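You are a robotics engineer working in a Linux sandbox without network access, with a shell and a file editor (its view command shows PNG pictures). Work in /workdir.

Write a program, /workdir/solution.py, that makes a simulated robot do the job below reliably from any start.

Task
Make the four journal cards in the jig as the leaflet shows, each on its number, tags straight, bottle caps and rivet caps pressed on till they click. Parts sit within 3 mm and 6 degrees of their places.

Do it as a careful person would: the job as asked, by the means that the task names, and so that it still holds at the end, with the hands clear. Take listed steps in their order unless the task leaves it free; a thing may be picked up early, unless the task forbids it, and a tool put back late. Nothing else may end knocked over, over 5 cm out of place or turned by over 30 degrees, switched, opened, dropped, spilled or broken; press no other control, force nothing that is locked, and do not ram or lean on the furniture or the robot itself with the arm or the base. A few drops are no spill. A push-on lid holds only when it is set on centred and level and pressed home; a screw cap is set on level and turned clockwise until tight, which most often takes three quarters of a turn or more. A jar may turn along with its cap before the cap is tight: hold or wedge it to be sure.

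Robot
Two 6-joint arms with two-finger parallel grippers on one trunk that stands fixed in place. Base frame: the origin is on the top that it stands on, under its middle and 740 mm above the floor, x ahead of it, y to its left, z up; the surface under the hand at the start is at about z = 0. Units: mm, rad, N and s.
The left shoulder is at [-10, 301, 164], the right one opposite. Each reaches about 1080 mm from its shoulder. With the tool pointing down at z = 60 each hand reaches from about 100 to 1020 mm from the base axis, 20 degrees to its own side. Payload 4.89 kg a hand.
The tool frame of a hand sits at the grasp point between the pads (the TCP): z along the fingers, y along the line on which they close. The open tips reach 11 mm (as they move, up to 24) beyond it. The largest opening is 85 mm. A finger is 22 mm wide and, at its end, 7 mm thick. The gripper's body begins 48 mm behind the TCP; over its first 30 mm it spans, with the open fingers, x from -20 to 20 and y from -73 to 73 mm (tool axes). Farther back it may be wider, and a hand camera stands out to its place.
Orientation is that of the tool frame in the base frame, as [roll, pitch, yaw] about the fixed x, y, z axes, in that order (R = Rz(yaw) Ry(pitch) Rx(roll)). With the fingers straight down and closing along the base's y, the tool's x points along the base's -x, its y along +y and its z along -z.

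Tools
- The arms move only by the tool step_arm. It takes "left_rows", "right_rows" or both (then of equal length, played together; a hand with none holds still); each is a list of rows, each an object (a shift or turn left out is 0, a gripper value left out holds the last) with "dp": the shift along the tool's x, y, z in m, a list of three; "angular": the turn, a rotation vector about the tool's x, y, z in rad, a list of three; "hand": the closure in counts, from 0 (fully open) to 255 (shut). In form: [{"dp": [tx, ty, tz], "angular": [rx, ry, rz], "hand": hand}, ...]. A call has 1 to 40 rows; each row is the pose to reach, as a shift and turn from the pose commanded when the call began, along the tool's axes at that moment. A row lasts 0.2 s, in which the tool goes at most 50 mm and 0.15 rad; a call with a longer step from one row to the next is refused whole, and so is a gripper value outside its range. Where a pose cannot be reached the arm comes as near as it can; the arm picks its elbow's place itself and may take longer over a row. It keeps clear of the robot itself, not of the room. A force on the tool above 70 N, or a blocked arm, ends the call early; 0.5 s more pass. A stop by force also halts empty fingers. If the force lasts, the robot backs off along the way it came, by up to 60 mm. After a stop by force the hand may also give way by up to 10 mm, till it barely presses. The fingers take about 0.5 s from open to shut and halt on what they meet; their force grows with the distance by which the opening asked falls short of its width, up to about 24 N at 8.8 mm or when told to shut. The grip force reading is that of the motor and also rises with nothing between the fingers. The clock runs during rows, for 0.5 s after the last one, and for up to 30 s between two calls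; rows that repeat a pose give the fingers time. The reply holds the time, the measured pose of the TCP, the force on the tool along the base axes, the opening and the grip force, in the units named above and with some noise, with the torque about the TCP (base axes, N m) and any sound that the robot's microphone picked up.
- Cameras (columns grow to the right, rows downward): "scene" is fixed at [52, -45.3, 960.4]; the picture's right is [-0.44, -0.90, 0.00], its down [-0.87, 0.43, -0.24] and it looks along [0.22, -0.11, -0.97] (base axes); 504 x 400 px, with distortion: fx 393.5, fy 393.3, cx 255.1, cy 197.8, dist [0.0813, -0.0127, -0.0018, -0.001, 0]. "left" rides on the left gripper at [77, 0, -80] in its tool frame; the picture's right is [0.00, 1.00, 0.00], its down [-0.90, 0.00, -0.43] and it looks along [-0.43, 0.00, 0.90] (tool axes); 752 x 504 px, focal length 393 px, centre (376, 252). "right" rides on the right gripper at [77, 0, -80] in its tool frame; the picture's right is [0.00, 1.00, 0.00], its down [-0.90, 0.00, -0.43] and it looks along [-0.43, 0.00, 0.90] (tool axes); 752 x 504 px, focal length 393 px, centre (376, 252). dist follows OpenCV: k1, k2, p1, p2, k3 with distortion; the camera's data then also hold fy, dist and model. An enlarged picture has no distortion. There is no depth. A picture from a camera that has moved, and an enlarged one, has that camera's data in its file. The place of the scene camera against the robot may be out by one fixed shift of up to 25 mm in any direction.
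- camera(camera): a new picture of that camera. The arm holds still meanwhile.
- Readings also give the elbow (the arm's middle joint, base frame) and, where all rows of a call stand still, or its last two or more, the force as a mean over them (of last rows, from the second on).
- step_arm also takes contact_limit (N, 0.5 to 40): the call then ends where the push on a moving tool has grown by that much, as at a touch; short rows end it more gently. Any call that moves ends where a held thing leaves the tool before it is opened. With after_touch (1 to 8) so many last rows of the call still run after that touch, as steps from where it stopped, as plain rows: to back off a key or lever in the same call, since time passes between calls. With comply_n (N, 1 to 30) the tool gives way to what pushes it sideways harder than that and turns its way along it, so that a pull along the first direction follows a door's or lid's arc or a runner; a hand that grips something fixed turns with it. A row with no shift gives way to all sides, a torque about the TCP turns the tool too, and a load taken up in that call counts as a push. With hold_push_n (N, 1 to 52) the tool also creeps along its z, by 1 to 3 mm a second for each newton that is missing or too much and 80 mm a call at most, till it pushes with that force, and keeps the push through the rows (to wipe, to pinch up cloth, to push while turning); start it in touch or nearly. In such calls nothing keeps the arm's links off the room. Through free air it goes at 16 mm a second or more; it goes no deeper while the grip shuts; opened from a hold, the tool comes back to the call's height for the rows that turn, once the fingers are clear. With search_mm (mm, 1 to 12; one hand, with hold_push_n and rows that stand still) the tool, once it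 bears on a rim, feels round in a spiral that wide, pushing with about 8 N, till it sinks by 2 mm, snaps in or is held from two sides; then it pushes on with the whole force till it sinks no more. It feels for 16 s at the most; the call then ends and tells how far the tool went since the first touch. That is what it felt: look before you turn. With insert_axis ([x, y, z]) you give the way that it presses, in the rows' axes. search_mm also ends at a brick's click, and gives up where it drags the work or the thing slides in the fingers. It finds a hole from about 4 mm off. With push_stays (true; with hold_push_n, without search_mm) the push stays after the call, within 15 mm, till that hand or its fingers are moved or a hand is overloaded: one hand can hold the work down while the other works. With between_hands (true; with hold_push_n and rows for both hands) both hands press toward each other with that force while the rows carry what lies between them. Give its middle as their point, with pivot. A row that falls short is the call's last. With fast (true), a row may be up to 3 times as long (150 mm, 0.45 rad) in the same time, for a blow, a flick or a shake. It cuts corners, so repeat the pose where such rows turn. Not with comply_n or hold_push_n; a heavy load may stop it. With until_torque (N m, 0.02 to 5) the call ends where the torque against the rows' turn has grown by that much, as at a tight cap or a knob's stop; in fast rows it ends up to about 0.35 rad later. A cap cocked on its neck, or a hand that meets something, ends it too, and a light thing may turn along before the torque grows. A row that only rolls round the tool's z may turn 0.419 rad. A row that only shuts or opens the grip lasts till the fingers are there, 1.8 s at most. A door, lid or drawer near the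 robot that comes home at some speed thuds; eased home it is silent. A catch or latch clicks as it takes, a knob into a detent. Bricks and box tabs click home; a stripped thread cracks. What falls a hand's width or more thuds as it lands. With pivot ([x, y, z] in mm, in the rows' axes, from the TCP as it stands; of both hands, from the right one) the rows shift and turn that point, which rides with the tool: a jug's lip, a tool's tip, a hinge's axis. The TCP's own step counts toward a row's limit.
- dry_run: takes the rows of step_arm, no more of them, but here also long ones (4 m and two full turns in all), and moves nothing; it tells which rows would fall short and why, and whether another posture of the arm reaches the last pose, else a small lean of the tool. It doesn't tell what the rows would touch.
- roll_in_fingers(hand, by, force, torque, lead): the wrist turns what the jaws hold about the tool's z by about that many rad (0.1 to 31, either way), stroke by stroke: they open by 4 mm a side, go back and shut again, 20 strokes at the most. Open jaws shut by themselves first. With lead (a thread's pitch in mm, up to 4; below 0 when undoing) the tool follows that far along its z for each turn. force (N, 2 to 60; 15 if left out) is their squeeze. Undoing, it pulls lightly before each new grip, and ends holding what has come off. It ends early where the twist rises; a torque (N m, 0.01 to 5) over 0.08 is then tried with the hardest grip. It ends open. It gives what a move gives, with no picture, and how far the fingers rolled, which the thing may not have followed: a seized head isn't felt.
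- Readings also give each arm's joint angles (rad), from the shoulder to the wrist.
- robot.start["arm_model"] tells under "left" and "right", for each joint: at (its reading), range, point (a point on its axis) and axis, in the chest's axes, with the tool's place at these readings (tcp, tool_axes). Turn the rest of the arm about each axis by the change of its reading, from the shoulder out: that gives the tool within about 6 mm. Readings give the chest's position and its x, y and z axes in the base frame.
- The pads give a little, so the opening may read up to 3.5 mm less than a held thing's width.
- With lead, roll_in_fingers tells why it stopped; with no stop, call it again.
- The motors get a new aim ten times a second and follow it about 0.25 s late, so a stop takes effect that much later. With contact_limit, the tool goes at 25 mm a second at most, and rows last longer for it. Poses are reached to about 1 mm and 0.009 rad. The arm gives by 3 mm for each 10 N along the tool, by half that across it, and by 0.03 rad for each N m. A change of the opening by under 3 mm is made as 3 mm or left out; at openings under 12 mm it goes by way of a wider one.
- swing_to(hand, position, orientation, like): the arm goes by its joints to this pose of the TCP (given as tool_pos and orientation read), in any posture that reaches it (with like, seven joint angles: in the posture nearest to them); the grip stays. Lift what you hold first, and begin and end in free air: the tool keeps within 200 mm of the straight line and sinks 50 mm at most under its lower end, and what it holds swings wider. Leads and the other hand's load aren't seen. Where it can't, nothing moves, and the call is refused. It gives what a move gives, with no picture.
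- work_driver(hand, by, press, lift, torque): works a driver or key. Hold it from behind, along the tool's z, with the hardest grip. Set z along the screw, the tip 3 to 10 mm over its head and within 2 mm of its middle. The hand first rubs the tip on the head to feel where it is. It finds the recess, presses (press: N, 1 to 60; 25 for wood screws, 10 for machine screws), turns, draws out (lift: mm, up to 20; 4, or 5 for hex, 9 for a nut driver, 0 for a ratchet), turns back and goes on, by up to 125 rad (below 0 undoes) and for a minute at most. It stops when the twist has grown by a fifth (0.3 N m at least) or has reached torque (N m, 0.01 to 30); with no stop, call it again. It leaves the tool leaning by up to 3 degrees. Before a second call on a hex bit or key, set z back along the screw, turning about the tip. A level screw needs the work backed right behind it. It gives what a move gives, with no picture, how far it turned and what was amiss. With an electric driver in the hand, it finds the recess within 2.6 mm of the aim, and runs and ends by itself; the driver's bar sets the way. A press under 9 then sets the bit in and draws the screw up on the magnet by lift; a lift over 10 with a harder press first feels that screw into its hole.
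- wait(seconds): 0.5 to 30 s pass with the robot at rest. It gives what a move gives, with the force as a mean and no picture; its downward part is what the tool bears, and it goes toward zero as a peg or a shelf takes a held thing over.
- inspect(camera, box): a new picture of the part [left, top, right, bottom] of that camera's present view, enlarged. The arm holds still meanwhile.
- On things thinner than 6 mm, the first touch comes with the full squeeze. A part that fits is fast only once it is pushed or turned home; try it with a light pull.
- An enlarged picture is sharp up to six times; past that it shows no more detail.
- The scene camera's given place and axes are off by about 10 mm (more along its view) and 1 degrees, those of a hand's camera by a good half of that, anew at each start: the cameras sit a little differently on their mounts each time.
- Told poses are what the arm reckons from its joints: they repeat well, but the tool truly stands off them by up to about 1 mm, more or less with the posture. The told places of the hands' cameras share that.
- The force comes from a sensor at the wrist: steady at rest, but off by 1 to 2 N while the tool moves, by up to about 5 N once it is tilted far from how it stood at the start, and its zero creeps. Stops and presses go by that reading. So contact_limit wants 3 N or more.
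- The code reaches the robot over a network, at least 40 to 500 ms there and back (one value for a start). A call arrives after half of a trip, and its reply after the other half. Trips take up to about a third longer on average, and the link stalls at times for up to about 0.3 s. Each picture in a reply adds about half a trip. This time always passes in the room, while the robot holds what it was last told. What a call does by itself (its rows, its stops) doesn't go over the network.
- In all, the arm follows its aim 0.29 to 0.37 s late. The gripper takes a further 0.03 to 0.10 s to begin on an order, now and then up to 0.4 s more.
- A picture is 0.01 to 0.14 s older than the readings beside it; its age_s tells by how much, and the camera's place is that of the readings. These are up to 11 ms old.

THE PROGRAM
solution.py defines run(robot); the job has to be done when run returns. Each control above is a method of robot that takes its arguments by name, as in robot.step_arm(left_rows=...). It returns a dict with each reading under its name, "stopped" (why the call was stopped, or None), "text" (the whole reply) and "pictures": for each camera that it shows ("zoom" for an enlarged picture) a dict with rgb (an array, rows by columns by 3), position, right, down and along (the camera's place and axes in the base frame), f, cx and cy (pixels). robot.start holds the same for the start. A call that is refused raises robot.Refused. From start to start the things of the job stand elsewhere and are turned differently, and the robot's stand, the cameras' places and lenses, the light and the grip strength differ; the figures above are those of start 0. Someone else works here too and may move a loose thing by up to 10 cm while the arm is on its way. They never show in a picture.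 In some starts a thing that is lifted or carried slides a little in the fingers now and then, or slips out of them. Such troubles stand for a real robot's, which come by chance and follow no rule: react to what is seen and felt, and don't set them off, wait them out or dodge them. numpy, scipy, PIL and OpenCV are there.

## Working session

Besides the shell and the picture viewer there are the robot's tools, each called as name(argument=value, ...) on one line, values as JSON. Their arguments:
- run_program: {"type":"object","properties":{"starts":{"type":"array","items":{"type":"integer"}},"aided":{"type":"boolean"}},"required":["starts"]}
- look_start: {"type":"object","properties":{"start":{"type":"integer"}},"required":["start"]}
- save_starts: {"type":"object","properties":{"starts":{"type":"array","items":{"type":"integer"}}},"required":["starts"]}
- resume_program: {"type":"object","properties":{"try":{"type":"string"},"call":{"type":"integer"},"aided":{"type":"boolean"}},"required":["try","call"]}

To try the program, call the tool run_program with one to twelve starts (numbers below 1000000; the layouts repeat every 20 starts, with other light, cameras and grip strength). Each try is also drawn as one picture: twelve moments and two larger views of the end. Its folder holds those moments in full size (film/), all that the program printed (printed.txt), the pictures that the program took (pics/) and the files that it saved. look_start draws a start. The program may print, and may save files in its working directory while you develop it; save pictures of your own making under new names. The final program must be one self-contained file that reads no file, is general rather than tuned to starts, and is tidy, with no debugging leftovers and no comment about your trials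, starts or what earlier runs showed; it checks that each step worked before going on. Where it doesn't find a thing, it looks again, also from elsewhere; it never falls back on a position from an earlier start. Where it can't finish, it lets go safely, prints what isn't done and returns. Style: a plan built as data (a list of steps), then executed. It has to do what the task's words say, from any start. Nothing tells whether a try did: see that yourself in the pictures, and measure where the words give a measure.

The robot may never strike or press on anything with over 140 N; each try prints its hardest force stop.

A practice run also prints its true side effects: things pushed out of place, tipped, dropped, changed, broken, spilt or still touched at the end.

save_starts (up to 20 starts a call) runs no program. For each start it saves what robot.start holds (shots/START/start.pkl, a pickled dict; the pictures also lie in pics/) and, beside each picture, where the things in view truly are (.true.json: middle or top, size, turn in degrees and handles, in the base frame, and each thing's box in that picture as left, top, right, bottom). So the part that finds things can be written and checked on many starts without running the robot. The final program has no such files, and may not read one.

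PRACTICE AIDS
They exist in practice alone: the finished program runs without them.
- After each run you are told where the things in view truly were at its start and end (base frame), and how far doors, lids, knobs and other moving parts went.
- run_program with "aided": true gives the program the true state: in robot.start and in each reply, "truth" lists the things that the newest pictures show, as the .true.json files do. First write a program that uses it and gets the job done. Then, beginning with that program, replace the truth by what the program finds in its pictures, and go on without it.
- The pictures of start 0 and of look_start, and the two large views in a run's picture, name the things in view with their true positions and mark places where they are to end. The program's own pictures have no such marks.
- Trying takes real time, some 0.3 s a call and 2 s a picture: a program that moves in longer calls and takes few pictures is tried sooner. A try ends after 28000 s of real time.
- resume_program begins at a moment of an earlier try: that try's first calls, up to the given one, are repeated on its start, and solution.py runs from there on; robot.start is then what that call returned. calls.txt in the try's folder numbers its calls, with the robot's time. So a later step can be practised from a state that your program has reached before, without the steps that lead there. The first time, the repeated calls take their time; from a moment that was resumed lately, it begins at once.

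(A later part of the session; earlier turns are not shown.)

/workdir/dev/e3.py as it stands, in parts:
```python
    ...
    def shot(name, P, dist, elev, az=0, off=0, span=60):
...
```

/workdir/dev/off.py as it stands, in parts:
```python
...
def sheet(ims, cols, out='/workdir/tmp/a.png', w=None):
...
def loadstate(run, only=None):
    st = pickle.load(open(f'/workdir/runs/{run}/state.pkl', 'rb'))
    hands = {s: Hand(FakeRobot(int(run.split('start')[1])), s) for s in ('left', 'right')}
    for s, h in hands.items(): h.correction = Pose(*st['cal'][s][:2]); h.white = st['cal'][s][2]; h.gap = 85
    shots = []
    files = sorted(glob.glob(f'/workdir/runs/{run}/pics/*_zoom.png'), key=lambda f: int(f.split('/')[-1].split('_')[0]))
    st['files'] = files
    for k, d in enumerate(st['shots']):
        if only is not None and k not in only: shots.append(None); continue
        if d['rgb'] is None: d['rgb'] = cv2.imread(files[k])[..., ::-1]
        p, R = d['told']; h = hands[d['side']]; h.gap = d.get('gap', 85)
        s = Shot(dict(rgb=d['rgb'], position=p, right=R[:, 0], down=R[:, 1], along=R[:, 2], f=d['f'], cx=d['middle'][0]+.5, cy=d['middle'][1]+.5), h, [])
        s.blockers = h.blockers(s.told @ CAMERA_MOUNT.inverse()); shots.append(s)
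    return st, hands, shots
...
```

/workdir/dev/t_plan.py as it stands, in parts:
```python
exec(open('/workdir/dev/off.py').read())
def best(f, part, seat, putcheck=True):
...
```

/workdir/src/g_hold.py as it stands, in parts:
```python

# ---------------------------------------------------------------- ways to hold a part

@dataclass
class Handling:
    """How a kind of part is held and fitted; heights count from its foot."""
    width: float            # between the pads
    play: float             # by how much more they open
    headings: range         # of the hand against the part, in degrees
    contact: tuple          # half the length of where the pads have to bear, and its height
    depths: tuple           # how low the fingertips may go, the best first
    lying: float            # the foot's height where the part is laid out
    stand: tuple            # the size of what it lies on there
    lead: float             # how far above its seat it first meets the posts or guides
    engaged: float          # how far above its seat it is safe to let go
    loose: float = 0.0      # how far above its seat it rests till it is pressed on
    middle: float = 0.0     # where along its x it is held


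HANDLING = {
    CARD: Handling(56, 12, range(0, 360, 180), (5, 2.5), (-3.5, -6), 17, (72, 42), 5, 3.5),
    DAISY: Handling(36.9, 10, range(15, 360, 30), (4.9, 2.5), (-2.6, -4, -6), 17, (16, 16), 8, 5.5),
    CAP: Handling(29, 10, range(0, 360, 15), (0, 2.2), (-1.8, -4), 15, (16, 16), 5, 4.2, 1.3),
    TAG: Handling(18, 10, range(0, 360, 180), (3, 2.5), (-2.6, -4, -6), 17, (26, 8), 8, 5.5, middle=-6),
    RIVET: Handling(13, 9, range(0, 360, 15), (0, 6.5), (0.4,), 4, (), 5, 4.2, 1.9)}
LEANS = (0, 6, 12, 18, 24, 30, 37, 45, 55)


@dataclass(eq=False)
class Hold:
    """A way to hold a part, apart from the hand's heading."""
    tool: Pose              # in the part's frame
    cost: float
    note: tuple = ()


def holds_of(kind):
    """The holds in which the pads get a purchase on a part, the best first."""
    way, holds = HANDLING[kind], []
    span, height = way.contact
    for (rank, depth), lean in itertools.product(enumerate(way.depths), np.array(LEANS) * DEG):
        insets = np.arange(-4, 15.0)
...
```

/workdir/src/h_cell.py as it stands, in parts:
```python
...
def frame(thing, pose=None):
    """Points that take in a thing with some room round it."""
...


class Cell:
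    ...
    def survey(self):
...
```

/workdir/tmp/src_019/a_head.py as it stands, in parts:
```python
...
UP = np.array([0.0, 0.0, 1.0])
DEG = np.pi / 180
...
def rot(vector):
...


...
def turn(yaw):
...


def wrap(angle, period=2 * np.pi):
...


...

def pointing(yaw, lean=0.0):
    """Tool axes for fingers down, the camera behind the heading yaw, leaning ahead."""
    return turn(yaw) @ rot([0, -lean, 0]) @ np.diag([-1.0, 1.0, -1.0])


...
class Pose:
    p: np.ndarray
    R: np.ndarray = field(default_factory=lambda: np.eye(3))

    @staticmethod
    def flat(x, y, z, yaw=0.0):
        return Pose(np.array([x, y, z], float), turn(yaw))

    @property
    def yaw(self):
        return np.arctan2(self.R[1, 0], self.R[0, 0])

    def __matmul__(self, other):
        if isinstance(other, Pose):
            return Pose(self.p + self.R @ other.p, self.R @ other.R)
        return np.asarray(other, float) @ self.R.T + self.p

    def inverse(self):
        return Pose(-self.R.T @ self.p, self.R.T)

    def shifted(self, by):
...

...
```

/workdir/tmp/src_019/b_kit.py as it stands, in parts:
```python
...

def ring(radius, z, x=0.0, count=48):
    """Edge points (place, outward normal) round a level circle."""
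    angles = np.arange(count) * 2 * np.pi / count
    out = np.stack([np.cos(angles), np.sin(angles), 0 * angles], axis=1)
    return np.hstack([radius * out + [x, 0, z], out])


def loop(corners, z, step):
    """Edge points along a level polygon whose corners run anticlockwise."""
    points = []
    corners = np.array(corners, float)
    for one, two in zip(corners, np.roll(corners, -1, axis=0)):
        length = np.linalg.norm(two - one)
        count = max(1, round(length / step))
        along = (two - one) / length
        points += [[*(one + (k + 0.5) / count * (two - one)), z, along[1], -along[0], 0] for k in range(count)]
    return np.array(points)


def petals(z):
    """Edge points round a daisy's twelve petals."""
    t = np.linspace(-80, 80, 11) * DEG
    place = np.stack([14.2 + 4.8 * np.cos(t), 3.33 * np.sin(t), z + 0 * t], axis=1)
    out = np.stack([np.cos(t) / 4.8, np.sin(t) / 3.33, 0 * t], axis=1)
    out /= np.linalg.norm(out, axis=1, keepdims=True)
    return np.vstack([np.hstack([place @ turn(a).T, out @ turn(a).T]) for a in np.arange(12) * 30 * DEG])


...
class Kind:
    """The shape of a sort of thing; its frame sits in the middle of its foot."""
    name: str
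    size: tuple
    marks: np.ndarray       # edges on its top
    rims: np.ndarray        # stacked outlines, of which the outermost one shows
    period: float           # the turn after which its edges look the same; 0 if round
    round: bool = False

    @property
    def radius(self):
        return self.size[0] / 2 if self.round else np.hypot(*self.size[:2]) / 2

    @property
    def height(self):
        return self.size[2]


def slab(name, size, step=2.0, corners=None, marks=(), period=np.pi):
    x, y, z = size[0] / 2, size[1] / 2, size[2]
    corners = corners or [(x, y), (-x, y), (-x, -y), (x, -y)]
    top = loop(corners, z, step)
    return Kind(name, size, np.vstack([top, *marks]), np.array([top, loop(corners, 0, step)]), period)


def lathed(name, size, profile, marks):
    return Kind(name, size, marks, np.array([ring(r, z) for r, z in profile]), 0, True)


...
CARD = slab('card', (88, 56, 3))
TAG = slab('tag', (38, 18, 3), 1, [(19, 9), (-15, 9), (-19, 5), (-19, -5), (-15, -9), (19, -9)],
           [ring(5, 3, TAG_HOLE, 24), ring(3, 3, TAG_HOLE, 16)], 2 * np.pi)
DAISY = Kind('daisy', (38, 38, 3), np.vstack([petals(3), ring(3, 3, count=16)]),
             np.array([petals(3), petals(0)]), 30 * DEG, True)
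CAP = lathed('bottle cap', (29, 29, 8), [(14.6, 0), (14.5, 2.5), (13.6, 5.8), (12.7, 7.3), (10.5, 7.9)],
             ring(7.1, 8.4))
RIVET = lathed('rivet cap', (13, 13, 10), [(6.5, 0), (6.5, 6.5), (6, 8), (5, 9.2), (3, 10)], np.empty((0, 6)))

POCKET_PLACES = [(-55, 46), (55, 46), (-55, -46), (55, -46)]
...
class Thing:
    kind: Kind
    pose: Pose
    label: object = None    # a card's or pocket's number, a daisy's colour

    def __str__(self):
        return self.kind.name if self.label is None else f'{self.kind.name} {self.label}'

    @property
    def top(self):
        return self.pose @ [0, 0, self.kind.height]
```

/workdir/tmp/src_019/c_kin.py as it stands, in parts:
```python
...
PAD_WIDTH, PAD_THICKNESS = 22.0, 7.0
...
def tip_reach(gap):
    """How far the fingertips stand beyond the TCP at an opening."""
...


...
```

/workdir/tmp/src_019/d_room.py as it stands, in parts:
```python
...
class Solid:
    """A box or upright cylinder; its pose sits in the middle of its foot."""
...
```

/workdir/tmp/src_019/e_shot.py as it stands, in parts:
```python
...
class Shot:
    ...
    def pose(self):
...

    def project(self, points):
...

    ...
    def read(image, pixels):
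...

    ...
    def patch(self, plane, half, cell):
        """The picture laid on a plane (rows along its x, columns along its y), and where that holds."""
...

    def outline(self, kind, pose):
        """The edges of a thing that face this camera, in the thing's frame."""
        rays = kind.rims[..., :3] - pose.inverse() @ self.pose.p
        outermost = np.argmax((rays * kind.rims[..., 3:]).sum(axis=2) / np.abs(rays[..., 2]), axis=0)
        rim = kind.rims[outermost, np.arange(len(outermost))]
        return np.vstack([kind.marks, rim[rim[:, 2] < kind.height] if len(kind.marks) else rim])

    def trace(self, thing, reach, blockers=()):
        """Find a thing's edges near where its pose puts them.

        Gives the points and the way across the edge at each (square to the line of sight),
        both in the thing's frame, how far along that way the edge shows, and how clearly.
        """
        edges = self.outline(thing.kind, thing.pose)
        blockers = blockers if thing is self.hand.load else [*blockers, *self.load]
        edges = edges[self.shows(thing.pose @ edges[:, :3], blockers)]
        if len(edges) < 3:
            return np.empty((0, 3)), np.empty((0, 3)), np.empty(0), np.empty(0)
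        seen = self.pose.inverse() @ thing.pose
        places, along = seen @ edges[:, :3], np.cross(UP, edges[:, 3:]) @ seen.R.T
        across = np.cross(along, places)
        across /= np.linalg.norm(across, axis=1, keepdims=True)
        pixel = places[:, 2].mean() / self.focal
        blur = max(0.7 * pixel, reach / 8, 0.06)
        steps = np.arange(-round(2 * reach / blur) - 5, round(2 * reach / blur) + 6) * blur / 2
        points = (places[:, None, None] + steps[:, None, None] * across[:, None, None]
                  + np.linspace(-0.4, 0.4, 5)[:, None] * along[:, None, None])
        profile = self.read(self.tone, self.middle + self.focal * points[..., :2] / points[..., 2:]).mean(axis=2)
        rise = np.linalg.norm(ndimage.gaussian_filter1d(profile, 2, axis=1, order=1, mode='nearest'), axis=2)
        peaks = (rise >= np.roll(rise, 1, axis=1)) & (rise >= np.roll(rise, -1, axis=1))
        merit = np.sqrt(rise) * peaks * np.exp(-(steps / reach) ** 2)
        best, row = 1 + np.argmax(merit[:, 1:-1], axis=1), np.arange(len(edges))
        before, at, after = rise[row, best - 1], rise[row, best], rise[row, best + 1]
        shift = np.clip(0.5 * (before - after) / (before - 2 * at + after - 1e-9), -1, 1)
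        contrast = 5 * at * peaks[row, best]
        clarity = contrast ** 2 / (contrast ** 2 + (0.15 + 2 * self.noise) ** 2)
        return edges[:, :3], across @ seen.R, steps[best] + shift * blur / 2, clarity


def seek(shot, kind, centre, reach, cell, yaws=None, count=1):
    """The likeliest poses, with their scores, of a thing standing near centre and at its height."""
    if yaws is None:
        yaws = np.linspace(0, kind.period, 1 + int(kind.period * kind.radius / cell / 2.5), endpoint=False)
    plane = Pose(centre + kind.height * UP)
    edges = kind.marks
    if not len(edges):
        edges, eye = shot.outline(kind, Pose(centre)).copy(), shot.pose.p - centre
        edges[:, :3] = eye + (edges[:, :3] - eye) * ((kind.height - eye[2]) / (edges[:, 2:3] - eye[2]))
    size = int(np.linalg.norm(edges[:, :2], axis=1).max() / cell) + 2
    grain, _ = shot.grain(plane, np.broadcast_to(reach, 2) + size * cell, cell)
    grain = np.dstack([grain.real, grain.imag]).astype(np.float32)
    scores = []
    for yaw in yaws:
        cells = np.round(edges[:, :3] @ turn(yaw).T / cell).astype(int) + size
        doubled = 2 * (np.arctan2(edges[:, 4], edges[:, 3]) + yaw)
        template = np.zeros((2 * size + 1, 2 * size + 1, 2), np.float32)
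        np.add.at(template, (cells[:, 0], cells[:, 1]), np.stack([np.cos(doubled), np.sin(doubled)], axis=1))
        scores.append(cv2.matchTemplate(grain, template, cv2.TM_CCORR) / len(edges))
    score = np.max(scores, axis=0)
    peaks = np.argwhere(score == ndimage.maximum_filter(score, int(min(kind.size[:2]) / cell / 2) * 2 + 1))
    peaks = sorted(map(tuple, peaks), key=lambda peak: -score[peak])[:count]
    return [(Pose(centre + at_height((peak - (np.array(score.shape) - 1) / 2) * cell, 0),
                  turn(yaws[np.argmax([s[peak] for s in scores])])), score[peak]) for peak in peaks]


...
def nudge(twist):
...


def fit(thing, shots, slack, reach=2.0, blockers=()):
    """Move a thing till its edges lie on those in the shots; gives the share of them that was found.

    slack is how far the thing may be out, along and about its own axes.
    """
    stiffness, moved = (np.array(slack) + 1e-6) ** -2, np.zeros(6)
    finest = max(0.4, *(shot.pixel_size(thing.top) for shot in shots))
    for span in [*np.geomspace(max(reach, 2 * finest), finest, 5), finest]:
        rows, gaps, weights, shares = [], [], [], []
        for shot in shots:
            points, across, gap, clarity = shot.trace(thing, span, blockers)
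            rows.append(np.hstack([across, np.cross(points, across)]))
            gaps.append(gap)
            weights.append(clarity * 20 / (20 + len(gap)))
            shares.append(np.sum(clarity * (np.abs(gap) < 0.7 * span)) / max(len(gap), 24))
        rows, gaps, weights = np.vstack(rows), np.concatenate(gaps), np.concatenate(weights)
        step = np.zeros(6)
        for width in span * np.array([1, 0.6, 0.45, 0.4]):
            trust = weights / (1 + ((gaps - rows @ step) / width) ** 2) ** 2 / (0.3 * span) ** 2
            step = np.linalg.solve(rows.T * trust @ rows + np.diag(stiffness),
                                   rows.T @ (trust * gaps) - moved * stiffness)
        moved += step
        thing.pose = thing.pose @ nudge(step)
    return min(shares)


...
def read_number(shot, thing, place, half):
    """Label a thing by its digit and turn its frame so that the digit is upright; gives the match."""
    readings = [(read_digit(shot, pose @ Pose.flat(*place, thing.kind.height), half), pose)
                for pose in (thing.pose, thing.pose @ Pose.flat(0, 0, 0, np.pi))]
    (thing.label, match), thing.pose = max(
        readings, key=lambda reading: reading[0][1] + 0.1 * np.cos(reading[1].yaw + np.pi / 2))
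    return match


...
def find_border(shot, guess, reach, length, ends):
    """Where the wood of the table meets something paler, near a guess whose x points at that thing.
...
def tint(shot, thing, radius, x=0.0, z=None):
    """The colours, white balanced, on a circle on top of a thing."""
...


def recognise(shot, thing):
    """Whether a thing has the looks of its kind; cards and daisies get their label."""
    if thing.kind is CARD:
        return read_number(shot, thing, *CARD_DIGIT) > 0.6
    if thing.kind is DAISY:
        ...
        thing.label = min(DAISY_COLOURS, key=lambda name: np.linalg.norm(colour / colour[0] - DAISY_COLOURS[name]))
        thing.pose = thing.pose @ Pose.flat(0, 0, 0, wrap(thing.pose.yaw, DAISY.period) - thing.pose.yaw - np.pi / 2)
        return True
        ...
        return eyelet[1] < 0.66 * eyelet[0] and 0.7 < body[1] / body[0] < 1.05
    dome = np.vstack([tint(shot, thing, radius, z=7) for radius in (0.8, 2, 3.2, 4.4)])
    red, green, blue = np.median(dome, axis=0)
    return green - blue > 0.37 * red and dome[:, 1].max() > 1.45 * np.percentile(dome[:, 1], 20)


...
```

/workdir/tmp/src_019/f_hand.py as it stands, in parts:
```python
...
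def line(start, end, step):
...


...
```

View /workdir/tmp/a.png

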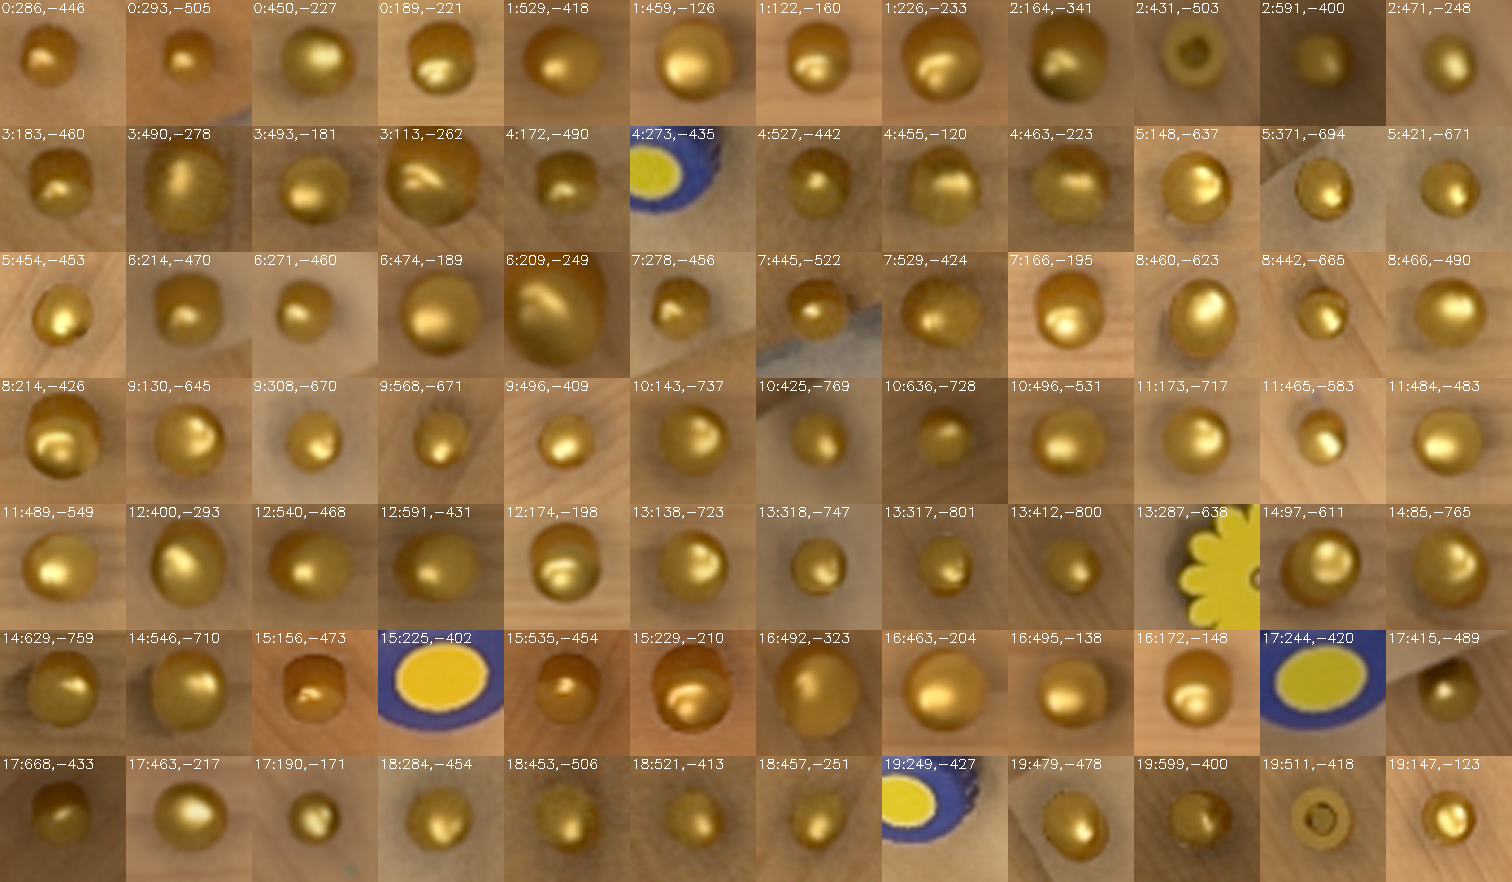

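```bash
cd /workdir && cat > dev/t_l.py <<'EOF'
exec(open('/workdir/dev/off.py').read())
ims=[]
for k in range(20):
    run=f"{'019' if k<12 else '020'}_start{k}"
    import shutil, os
    if not os.path.exists(f'runs/{run}/state.pkl'): shutil.copy(f'runs/{run}/survey.pkl', f'runs/{run}/state.pkl')
    st,hands,shots=loadstate(run,[0])
    so=st['solids']; s=shots[0]
    back=so[3][0][0]-so[3][2][0]/2; wall=so[1][0][1]+200; L=Pose(*so[2][:2]); e=L@[-148,-215,10]
    s.blockers+= [Solid(Pose(*x[:2]),x[2]) for x in so[1:3]]
    g,c=find_border(s,Pose.flat(back,(wall+e[1])/2-15,0,0),(80,0),90,False)
    print(k, round(back), g.p.round(), round(g.yaw/DEG,1), round(float(c),2), 'edge', e.round(), 'yaw', round(L.yaw/DEG,1), 'wall', round(wall), round(Pose(*so[1][:2]).yaw/DEG,1))
    im,free=s.patch(Pose.flat(620,wall+120,0),(130,150),1.2); im=np.ascontiguousarray(im[::-1,::-1,::-1].astype(np.uint8)); cv2.line(im,(0,int((750-g.p[0])/1.2)),(300,int((750-g.p[0])/1.2)),(0,255,0)); ims.append(im)
sheet(ims,5)
EOF
python dev/t_l.py
```

```text
0 679 [ 730. -477.    0.] -1.0 0.71 edge [ 508. -387.    0.] yaw -2.5 wall -537 -90.0
1 695 [ 732. -460.    0.] -0.5 0.69 edge [ 526. -355.    0.] yaw -2.0 wall -535 -90.0
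2 692 [ 729. -469.    0.] 0.0 0.73 edge [ 530. -371.    0.] yaw 0.0 wall -536 -90.0
3 690 [ 730. -523.    0.] -12.0 0.14 edge [ 530. -463.    0.] yaw 0.5 wall -536 -90.0
4 683 [ 722. -487.    0.] -2.5 0.66 edge [ 511. -408.    0.] yaw -3.0 wall -534 -90.0
5 690 [ 661. -680.    0.] 1.5 0.42 edge [ 530. -595.    0.] yaw 0.5 wall -734 -90.0
6 692 [ 731. -508.    0.] -3.5 0.32 edge [ 534. -446.    0.] yaw 1.0 wall -535 -90.0
7 686 [ 729. -472.    0.] -1.0 0.64 edge [ 528. -378.    0.] yaw 1.0 wall -534 -89.5
8 679 [ 732. -763.    0.] -6.0 0.44 edge [ 527. -652.    0.] yaw 2.5 wall -832 -90.0
9 692 [ 687. -670.    0.] 10.0 0.36 edge [ 532. -575.    0.] yaw 0.5 wall -734 -90.0
10 692 [ 735. -776.    0.] -9.0 0.28 edge [ 531. -675.    0.] yaw 0.0 wall -834 -90.0
11 692 [ 734. -777.    0.] -10.5 0.27 edge [ 530. -675.    0.] yaw 0.0 wall -832 -90.0
12 697 [ 730. -453.    0.] 0.0 0.74 edge [ 530. -343.    0.] yaw -1.5 wall -534 -90.0
13 683 [ 618. -790.    0.] -4.0 0.08 edge [ 518. -725.    0.] yaw -1.0 wall -834 -90.0
14 680 [ 657. -743.    0.] 0.0 0.14 edge [ 517. -623.    0.] yaw -0.5 wall -832 -90.0
15 679 [ 732. -480.    0.] 0.0 0.65 edge [ 523. -394.    0.] yaw 1.5 wall -536 -90.0
16 694 [ 731. -464.    0.] -1.0 0.7 edge [ 531. -365.    0.] yaw -0.5 wall -532 -90.0
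17 687 [ 730. -434.    0.] 1.0 0.81 edge [ 516. -306.    0.] yaw -2.5 wall -534 -90.0
18 692 [ 729. -468.    0.] 0.0 0.7 edge [ 530. -371.    0.] yaw 0.0 wall -534 -90.0
19 682 [ 731. -454.    0.] 0.0 0.74 edge [ 521. -343.    0.] yaw 0.0 wall -534 -90.0
```

View /workdir/tmp/a.png

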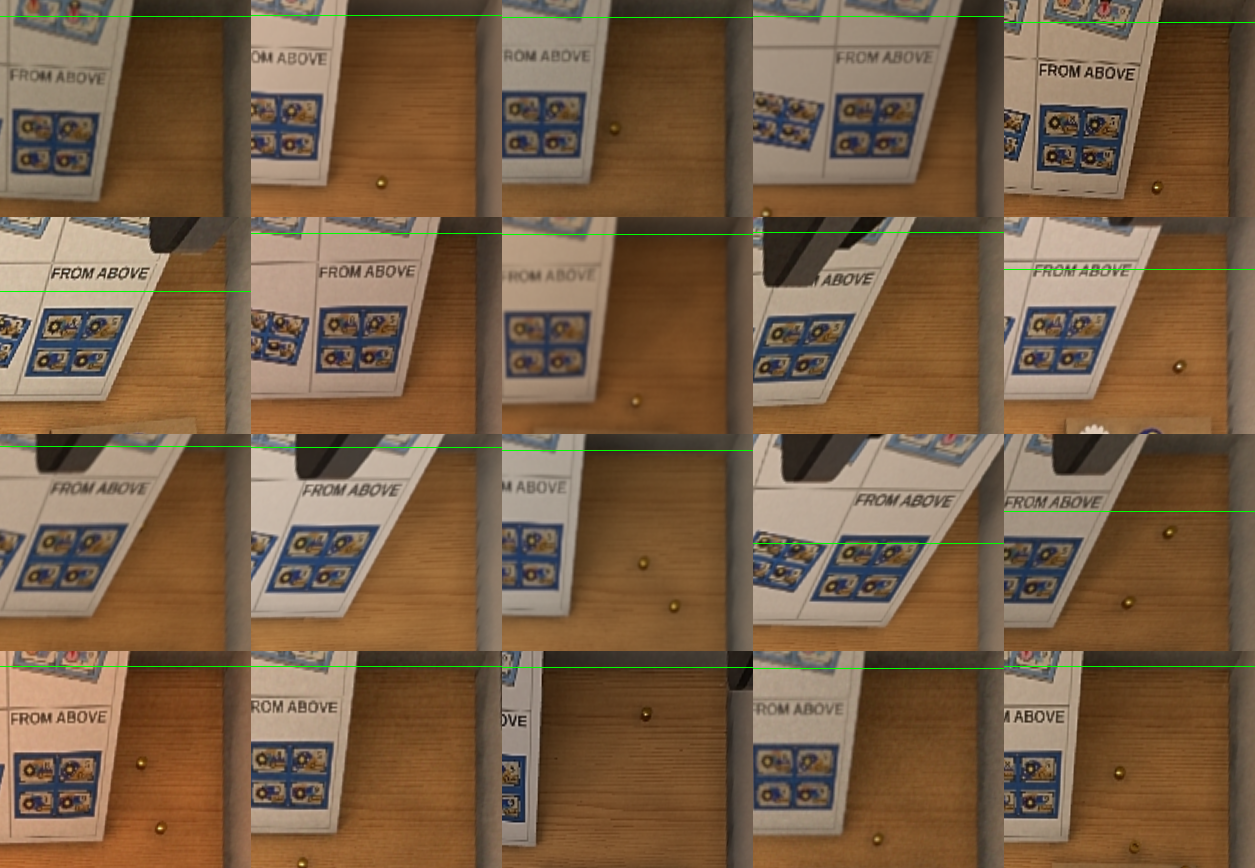

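```bash
cd /workdir && python - <<'EOF'
def sub(path, old, new, count=1):
    s=open(path).read(); assert old in s, (path, old); open(path,'w').write(s.replace(old,new) if count==0 else s.replace(old,new,count))
def between(path, a, b, new):
    s=open(path).read(); i=s.index(a); j=s.index(b,i) if b else len(s); open(path,'w').write(s[:i]+new+s[j:])
open('dev/ed.py','w').write('''def sub(path, old, new):
    path='/workdir/'+path; s=open(path).read(); assert old in s, (path, old); open(path,'w').write(s.replace(old,new,1))
def between(path, a, b, new):
    path='/workdir/'+path; s=open(path).read(); i=s.index(a); j=s.index(b,i) if b else len(s); open(path,'w').write(s[:i]+new+s[j:])
''')
sub('src/a_head.py','''    def __matmul__''','''    @property
    def tilt(self):
        return np.arccos(np.clip(self.R[2, 2], -1, 1))

    def __matmul__''')
sub('src/a_head.py','''def pointing(''','''def spun(angle):
    return Pose.flat(0, 0, 0, angle)


def pointing(''')
between('src/b_kit.py','def ring','def loop','''def ring(radius, z, x=0.0, count=48):
    """Edge points (place, direction) anticlockwise round a level circle."""
    angles = np.arange(count) * 2 * np.pi / count
    c, s = np.cos(angles), np.sin(angles)
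    return np.stack([x + radius * c, radius * s, z + 0 * c, -s, c, 0 * c], axis=1)


''')
sub('src/b_kit.py','z, along[1], -along[0], 0]','z, *along, 0]')
between('src/b_kit.py','    out = np.stack([np.cos(t) / 4.8','@dataclass(eq=False)\nclass Kind','''    along = np.stack([-4.8 * np.sin(t), 3.33 * np.cos(t), 0 * t], axis=1)
    along /= np.linalg.norm(along, axis=1, keepdims=True)
    return np.vstack([np.hstack([place @ turn(a).T, along @ turn(a).T]) for a in np.arange(12) * 30 * DEG])


''')
sub('src/b_kit.py','''    round: bool = False

    @property
    def radius''','''    round: bool = False
    under: np.ndarray = None    # edges on its underside
    tilts: tuple = (0.0,)       # at which it can rest on a level surface

    @property
    def radius''')
sub('src/b_kit.py','''        return self.size[2]

''','''        return self.size[2]

    def stance(self, tilt):
        """Its pose when it is tilted by this angle and rests with its middle over the origin."""
        axes = rot([0, tilt, 0])
        return Pose(-np.array([axes[0, 2] * self.height / 2, 0, (self.rims[..., :3] @ axes[2]).min()]), axes)

''')
sub('src/b_kit.py','''def lathed(name, size, profile, marks):
    return Kind(name, size, marks, np.array([ring(r, z) for r, z in profile]), 0, True)''','''def lathed(name, size, profile, marks, tilts=(0.0,)):
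    rims = np.array([ring(r, z) for r, z in profile])
    return Kind(name, size, marks, rims, 0, True, np.vstack([rims[0, ::2], ring(2.8, 0, count=24)]), tilts)''')
sub('src/b_kit.py','''(3, 10)], np.empty((0, 6)))''','''(3, 10)],
               np.empty((0, 6)), (0.0, np.pi / 2, np.pi))''')
sub('src/b_kit.py','''a daisy's colour
''','''a daisy's colour
    rough: bool = False     # whether its height and tilt are mere guesses
''')
sub('src/b_kit.py','''        return self.pose @ [0, 0, self.kind.height]
''','''        return self.pose @ [0, 0, self.kind.height]

    @property
    def middle(self):
        return self.pose @ [0, 0, self.kind.height / 2]


''')
between('src/e_shot.py','    def outline','    def trace','''    def outline(self, kind, pose):
        """The edges of a thing that face this camera, in the thing's frame."""
        eye = pose.inverse() @ self.pose.p
        if kind.period:
            rays = kind.rims[..., :3] - eye
            outward = np.cross(kind.rims[..., 3:], UP)
            outermost = np.argmax((rays * outward).sum(axis=2) / np.abs(rays[..., 2]), axis=0)
            rim = kind.rims[outermost, np.arange(len(outermost))]
            return np.vstack([kind.marks, rim[rim[:, 2] < kind.height]])
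        cloud = kind.rims[..., :3].reshape(-1, 3)
        pixels = self.project(pose @ cloud)
        hull = cv2.convexHull(pixels.astype(np.float32), returnPoints=False)[:, 0]
        hull = np.append(hull, hull[0])
        way = np.cumsum([0, *np.linalg.norm(np.diff(pixels[hull], axis=0), axis=1)])
        stops = np.linspace(0, way[-1], 97)
        places = np.stack([np.interp(stops, way, axis) for axis in cloud[hull].T], axis=1)
        along = places[2::2] - places[:-2:2]
        rim = np.hstack([places[1::2], along / (np.linalg.norm(along, axis=1, keepdims=True) + 1e-9)])
        return np.vstack([rim, kind.marks if eye[2] > 0 else kind.under])

''')
sub('src/e_shot.py','''        Gives the points and the way across the edge at each (square to the line of sight),
        both in the thing's frame, how far along that way the edge shows, and how clearly.''','''        Gives the points, the way across the edge at each (square to the line of sight),
        how far along that way the edge shows, and how clearly.''')
sub('src/e_shot.py','np.cross(UP, edges[:, 3:]) @ seen.R.T','edges[:, 3:] @ seen.R.T')
sub('src/e_shot.py','return edges[:, :3], across @ seen.R, steps','return thing.pose @ edges[:, :3], across @ self.pose.R.T, steps')
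sub('src/e_shot.py','''        edges, eye = shot.outline(kind, Pose(centre)).copy(), shot.pose.p - centre
        edges[:, :3] = eye + (edges[:, :3] - eye) * ((kind.height - eye[2]) / (edges[:, 2:3] - eye[2]))
''','''        eye = shot.pose.p - centre
        rays = shot.outline(kind, Pose(centre))[:, :3] - eye
        places = eye + rays * (kind.height - eye[2]) / rays[:, 2:]
        edges = np.hstack([places, np.roll(places, -1, axis=0) - np.roll(places, 1, axis=0)])
''')
sub('src/e_shot.py','doubled = 2 * (np.arctan2(edges[:, 4], edges[:, 3]) + yaw)','doubled = 2 * (np.arctan2(edges[:, 4], edges[:, 3]) + yaw) + np.pi')
sub('src/e_shot.py','along and about its own axes.','along and about the base axes.')
sub('src/e_shot.py','np.cross(points, across)]','np.cross(points - thing.middle, across)]')
sub('src/e_shot.py','''        thing.pose = thing.pose @ nudge(step)
''','''        thing.pose = Pose(thing.middle + step[:3], rot(step[3:])) @ thing.pose.shifted(-thing.middle)
''')
sub('src/e_shot.py','thing.pose @ Pose.flat(0, 0, 0, np.pi))]','thing.pose @ spun(np.pi))]')
sub('src/e_shot.py','thing.pose @ Pose.flat(0, 0, 0, wrap(thing.pose.yaw, DAISY.period) - thing.pose.yaw - np.pi / 2)','thing.pose @ spun(wrap(thing.pose.yaw, DAISY.period) - thing.pose.yaw - np.pi / 2)')
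sub('src/e_shot.py','''    dome = np.vstack([tint(shot, thing, radius, z=7) for radius in (0.8, 2, 3.2, 4.4)])
    red, green, blue = np.median(dome, axis=0)
    return green - blue > 0.37 * red and dome[:, 1].max() > 1.45 * np.percentile(dome[:, 1], 20)''','''    upright = Thing(RIVET, Pose(thing.middle))
    brass = np.vstack([tint(shot, upright, radius, z=2) for radius in (0.8, 2, 3.2, 4.4)])
    red, green, blue = np.median(brass, axis=0)
    return green - blue > 0.37 * red and brass[:, 1].max() > 1.45 * np.percentile(brass[:, 1], 15)''')

open('src/g_hold.py','w').write('''

# ---------------------------------------------------------------- ways to hold a part

@dataclass
class Handling:
    """How a kind of part is held and fitted; heights count from its foot."""
    width: float            # between the pads
    play: float             # by how much more they open to come down over it
    squeeze: float          # by how much less they are told to open when they hold it
    headings: tuple         # of the hand against the part, in degrees
    pitch: int              # the step, in degrees, by which the part may be spun
    span: float             # half the length along which the pads have to bear
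    bearing: tuple          # the heights at which they can bear
    depths: tuple           # to which the fingertips may go, the best first
    lying: float            # the foot's height where the part is laid out
    stand: tuple            # the size of what it lies on there
    lead: float             # how far above its seat it first meets the posts or guides
    engaged: float          # how far above its seat it is safe to let go
    loose: float = 0.0      # how far above its seat it rests till it is pressed on
    middle: float = 0.0     # where along its x it is held

    @property
    def spins(self):
        return [spun(angle * DEG) for angle in range(0, 360, self.pitch)]


HANDLING = {
    CARD: Handling(56, 12, 4.5, (0, 180), 360, 5, (2.5,), (-3.5, -6, 0), 17, (72, 42), 5, 3.5),
    DAISY: Handling(36.9, 10, 4.5, (15,), 30, 4.9, (2.5,), (-2.6, -4, -6, 0), 17, (16, 16), 8, 5.5),
    CAP: Handling(29, 10, 4.5, (0,), 15, 0, (2.2,), (-1.8, -4, 0), 15, (16, 16), 5, 3.8, 1.3),
    TAG: Handling(18, 10, 4.5, (0, 180), 360, 3, (2.5,), (-2.6, -4, -6, 0), 17, (26, 8), 8, 5.5, middle=-6),
    RIVET: Handling(13, 8, 8, (0,), 10, 0, (0, 2, 4, 6.5), (0,), 4, (), 5, 3.8, 1.9)}
LEANS = np.array([0, 6, 12, 18, 24, 30, 37, 45, 53, 60]) * DEG
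RIGHTING_TILT = 22 * DEG
HOVER = 82.0


@dataclass(eq=False)
class Hold:
    tool: Pose              # in the part's frame
    before: float           # the part's tilt where it is picked up
    after: float            # and where it is set down
    grounded: bool          # whether the fingertips go down to the surface that it lies on
    cost: float


def hovering(tool):
    """The pose, straight back from this one, in which the fingers clear all the parts."""
    return tool.shifted(tool.R[:, 2] * min(0, tool.p[2] - HOVER) / -tool.R[2, 2])


def tips_below(tool, width, level):
    """How far the fingertips reach below a level."""
    return level - (tool @ [[side * PAD_WIDTH / 2, 0, tip_reach(width)] for side in (-1, 1)])[:, 2].min()


def purchase(way, tool):
    """How far from their edges the pads bear on a part."""
    points = tool.inverse() @ [[(x, 0, z) for x in (-way.span, way.span)] for z in way.bearing]
    inside = np.minimum(tip_reach(way.width) - points[..., 2], (PAD_WIDTH / 2 - np.abs(points[..., 0])) / 1.5)
    return inside.min(axis=1).max()


def shifts_of(kind, before, after, lean, depth):
    """The holds that differ only in where along the pads' ends the part sits."""
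    way, holds = HANDLING[kind], []
    for shift in np.arange(-14.0, 15):
        tool = Pose(np.array([shift, 0, 0]), pointing(0, -lean if before else lean))
        tool = kind.stance(before).inverse() @ tool.shifted(tips_below(tool, way.width, depth) * UP)
        grip, down = purchase(way, tool), kind.stance(after) @ tool
        drop = max(0, tips_below(down, way.width, 0)) if after != before else 0
        if grip > 0.4 and drop < 5 and down.tilt > np.pi - LEANS[-1] - 0.01:
            cost = lean / DEG / 6 + 0.8 * max(0, 3.5 - grip) ** 2 - 0.05 * grip + 0.02 * abs(shift) + 0.3 * drop ** 2
            holds.append(Hold(tool, before, after, depth == 0, cost + 10 * after))
    return holds


def holds_of(kind):
    """The ways to hold a part, the best first; those that tip it toward upright come before those that do not."""
    way, holds = HANDLING[kind], []
    for before, lean, (rank, depth) in itertools.product(kind.tilts, LEANS, enumerate(way.depths)):
        for after in {before, {0: 0, np.pi / 2: RIGHTING_TILT, np.pi: np.pi / 2}[before]}:
            shifts = shifts_of(kind, before, after, lean, depth)
            if shifts:
                best = min(range(len(shifts)), key=lambda k: shifts[k].cost)
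                for hold, heading, mirror in itertools.product(
                        shifts[best::3] if kind is RIVET and not before else [shifts[best]], way.headings, (0, np.pi)):
                    holds.append(replace(hold, tool=Pose.flat(way.middle, 0, 0, heading * DEG) @ hold.tool @ spun(mirror),
                                         cost=hold.cost + (8 if rank and hold.grounded else 1.5 * rank)))
    return sorted(holds, key=lambda hold: hold.cost)


HOLDS = {kind: holds_of(kind) for kind in HANDLING}
''')
EOF
cat > dev/t_l.py <<'EOF'
import time; t=time.time()
exec(open('/workdir/dev/off.py').read()); print(time.time()-t)
for k in HOLDS:
    print(k.name, len(HOLDS[k]))
    w=HANDLING[k]
    if k in (RIVET,):
      for h in HOLDS[k][::2]:
        lv=k.stance(h.before)@h.tool; dn=k.stance(h.after)@h.tool
        print('  ',round(h.cost,1), round(h.before/DEG), round(h.after/DEG), 'lean', round(180-lv.tilt/DEG), round(180-dn.tilt/DEG), 'x', lv.p[0].round(1), 'grip', purchase(w,h.tool).round(1), 'drop', tips_below(dn,w.width,0).round(1))
EOF
python dev/t_l.py
```

```text
0.672266960144043
card 88
daisy 56
bottle cap 60
tag 136
rivet cap 122
   -0.3 0 0 lean 0 0 x 0.0 grip 6.5 drop 0.0
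   -0.2 0 0 lean 0 0 x 3.0 grip 5.3 drop 0.0
   -0.0 0 0 lean 0 0 x 6.0 grip 3.3 drop 0.0
   0.7 0 0 lean 6 6 x 0.0 grip 5.6 drop 0.0
   0.9 0 0 lean 6 6 x 3.0 grip 4.0 drop 0.0
   1.8 0 0 lean 12 12 x 0.0 grip 4.6 drop 0.0
   2.5 0 0 lean 12 12 x 3.0 grip 2.7 drop 0.0
   2.7 0 0 lean 6 6 x 6.0 grip 2.0 drop 0.0
   2.8 0 0 lean 18 18 x -2.0 grip 4.5 drop 0.0
   3.6 0 0 lean 18 18 x 1.0 grip 2.6 drop 0.0
   3.9 0 0 lean 24 24 x -4.0 grip 4.2 drop 0.0
   3.9 0 0 lean 0 0 x 9.0 grip 1.3 drop 0.0
   4.7 0 0 lean 24 24 x -1.0 grip 2.5 drop 0.0
   4.9 0 0 lean 30 30 x -5.0 grip 3.5 drop 0.0
   5.8 90 22 lean 12 56 x 9.0 grip 3.6 drop -0.0
   6.1 0 0 lean 37 37 x -8.0 grip 3.8 drop 0.0
   7.2 0 0 lean 30 30 x -2.0 grip 1.8 drop 0.0
   7.5 90 22 lean 18 50 x 9.0 grip 3.0 drop 1.1
   7.5 0 0 lean 45 45 x -11.0 grip 3.5 drop 0.0
   7.6 0 0 lean 37 37 x -5.0 grip 2.2 drop 0.0
   8.3 0 0 lean 12 12 x 6.0 grip 0.7 drop 0.0
   8.5 0 0 lean 45 45 x -8.0 grip 2.4 drop 0.0
   8.9 0 0 lean 53 53 x -13.0 grip 3.5 drop 0.0
   9.3 90 22 lean 24 44 x 10.0 grip 2.4 drop 1.2
   9.4 0 0 lean 18 18 x 4.0 grip 0.7 drop 0.0
   10.0 0 0 lean 53 53 x -10.0 grip 2.3 drop 0.0
   10.2 0 0 lean 60 60 x -14.0 grip 3.2 drop 0.0
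   10.5 0 0 lean 24 24 x 2.0 grip 0.6 drop 0.0
   10.7 90 22 lean 30 38 x 10.0 grip 2.7 drop 2.1
   11.4 0 0 lean 60 60 x -11.0 grip 2.2 drop 0.0
   11.4 90 22 lean 37 31 x 11.0 grip 3.0 drop 1.9
   11.7 90 22 lean 45 23 x 13.0 grip 3.1 drop 0.6
   12.6 0 0 lean 45 45 x -5.0 grip 1.0 drop 0.0
   12.8 90 22 lean 53 15 x 14.0 grip 3.3 drop -0.1
   13.1 0 0 lean 37 37 x -2.0 grip 0.6 drop 0.0
   13.4 0 0 lean 53 53 x -7.0 grip 1.1 drop 0.0
   13.9 90 22 lean 60 8 x 14.0 grip 3.6 drop -0.1
   14.2 0 0 lean 60 60 x -8.0 grip 1.2 drop 0.0
   15.4 90 90 lean 0 0 x 0.0 grip 6.5 drop 0.0
   16.4 90 90 lean 6 6 x -0.0 grip 5.5 drop 0.0
   17.5 90 90 lean 12 12 x 0.0 grip 5.0 drop 0.0
   18.5 90 90 lean 18 18 x 0.0 grip 4.3 drop 0.0
   19.5 90 90 lean 24 24 x -1.0 grip 4.2 drop 0.0
   20.5 90 90 lean 30 30 x 0.0 grip 3.5 drop 0.0
   21.5 180 90 lean 30 60 x 14.0 grip 3.0 drop 1.2
   21.7 90 90 lean 37 37 x 3.0 grip 3.8 drop -0.0
   23.2 90 90 lean 45 45 x 6.0 grip 3.5 drop -0.0
   24.5 90 90 lean 53 53 x 8.0 grip 3.5 drop -0.0
   24.7 180 90 lean 37 53 x 14.0 grip 3.1 drop 2.9
   25.7 90 90 lean 60 60 x 10.0 grip 3.6 drop 0.0
   29.3 180 90 lean 45 45 x 14.0 grip 3.8 drop 4.5
   31.0 180 180 lean 0 0 x -0.0 grip 7.3 drop 0.0
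   32.1 180 180 lean 6 6 x 1.0 grip 6.9 drop 0.0
   33.1 180 180 lean 12 12 x 3.0 grip 7.1 drop 0.0
   34.2 180 180 lean 18 18 x 5.0 grip 7.1 drop 0.0
   35.2 180 180 lean 24 24 x 6.0 grip 6.5 drop 0.0
   36.3 180 180 lean 30 30 x 7.0 grip 5.9 drop 0.0
   37.5 180 180 lean 37 37 x 9.0 grip 5.7 drop 0.0
   38.9 180 180 lean 45 45 x 11.0 grip 5.5 drop 0.0
   40.2 180 180 lean 53 53 x 13.0 grip 5.4 drop 0.0
   41.4 180 180 lean 60 60 x 9.0 grip 3.6 drop 0.0
```

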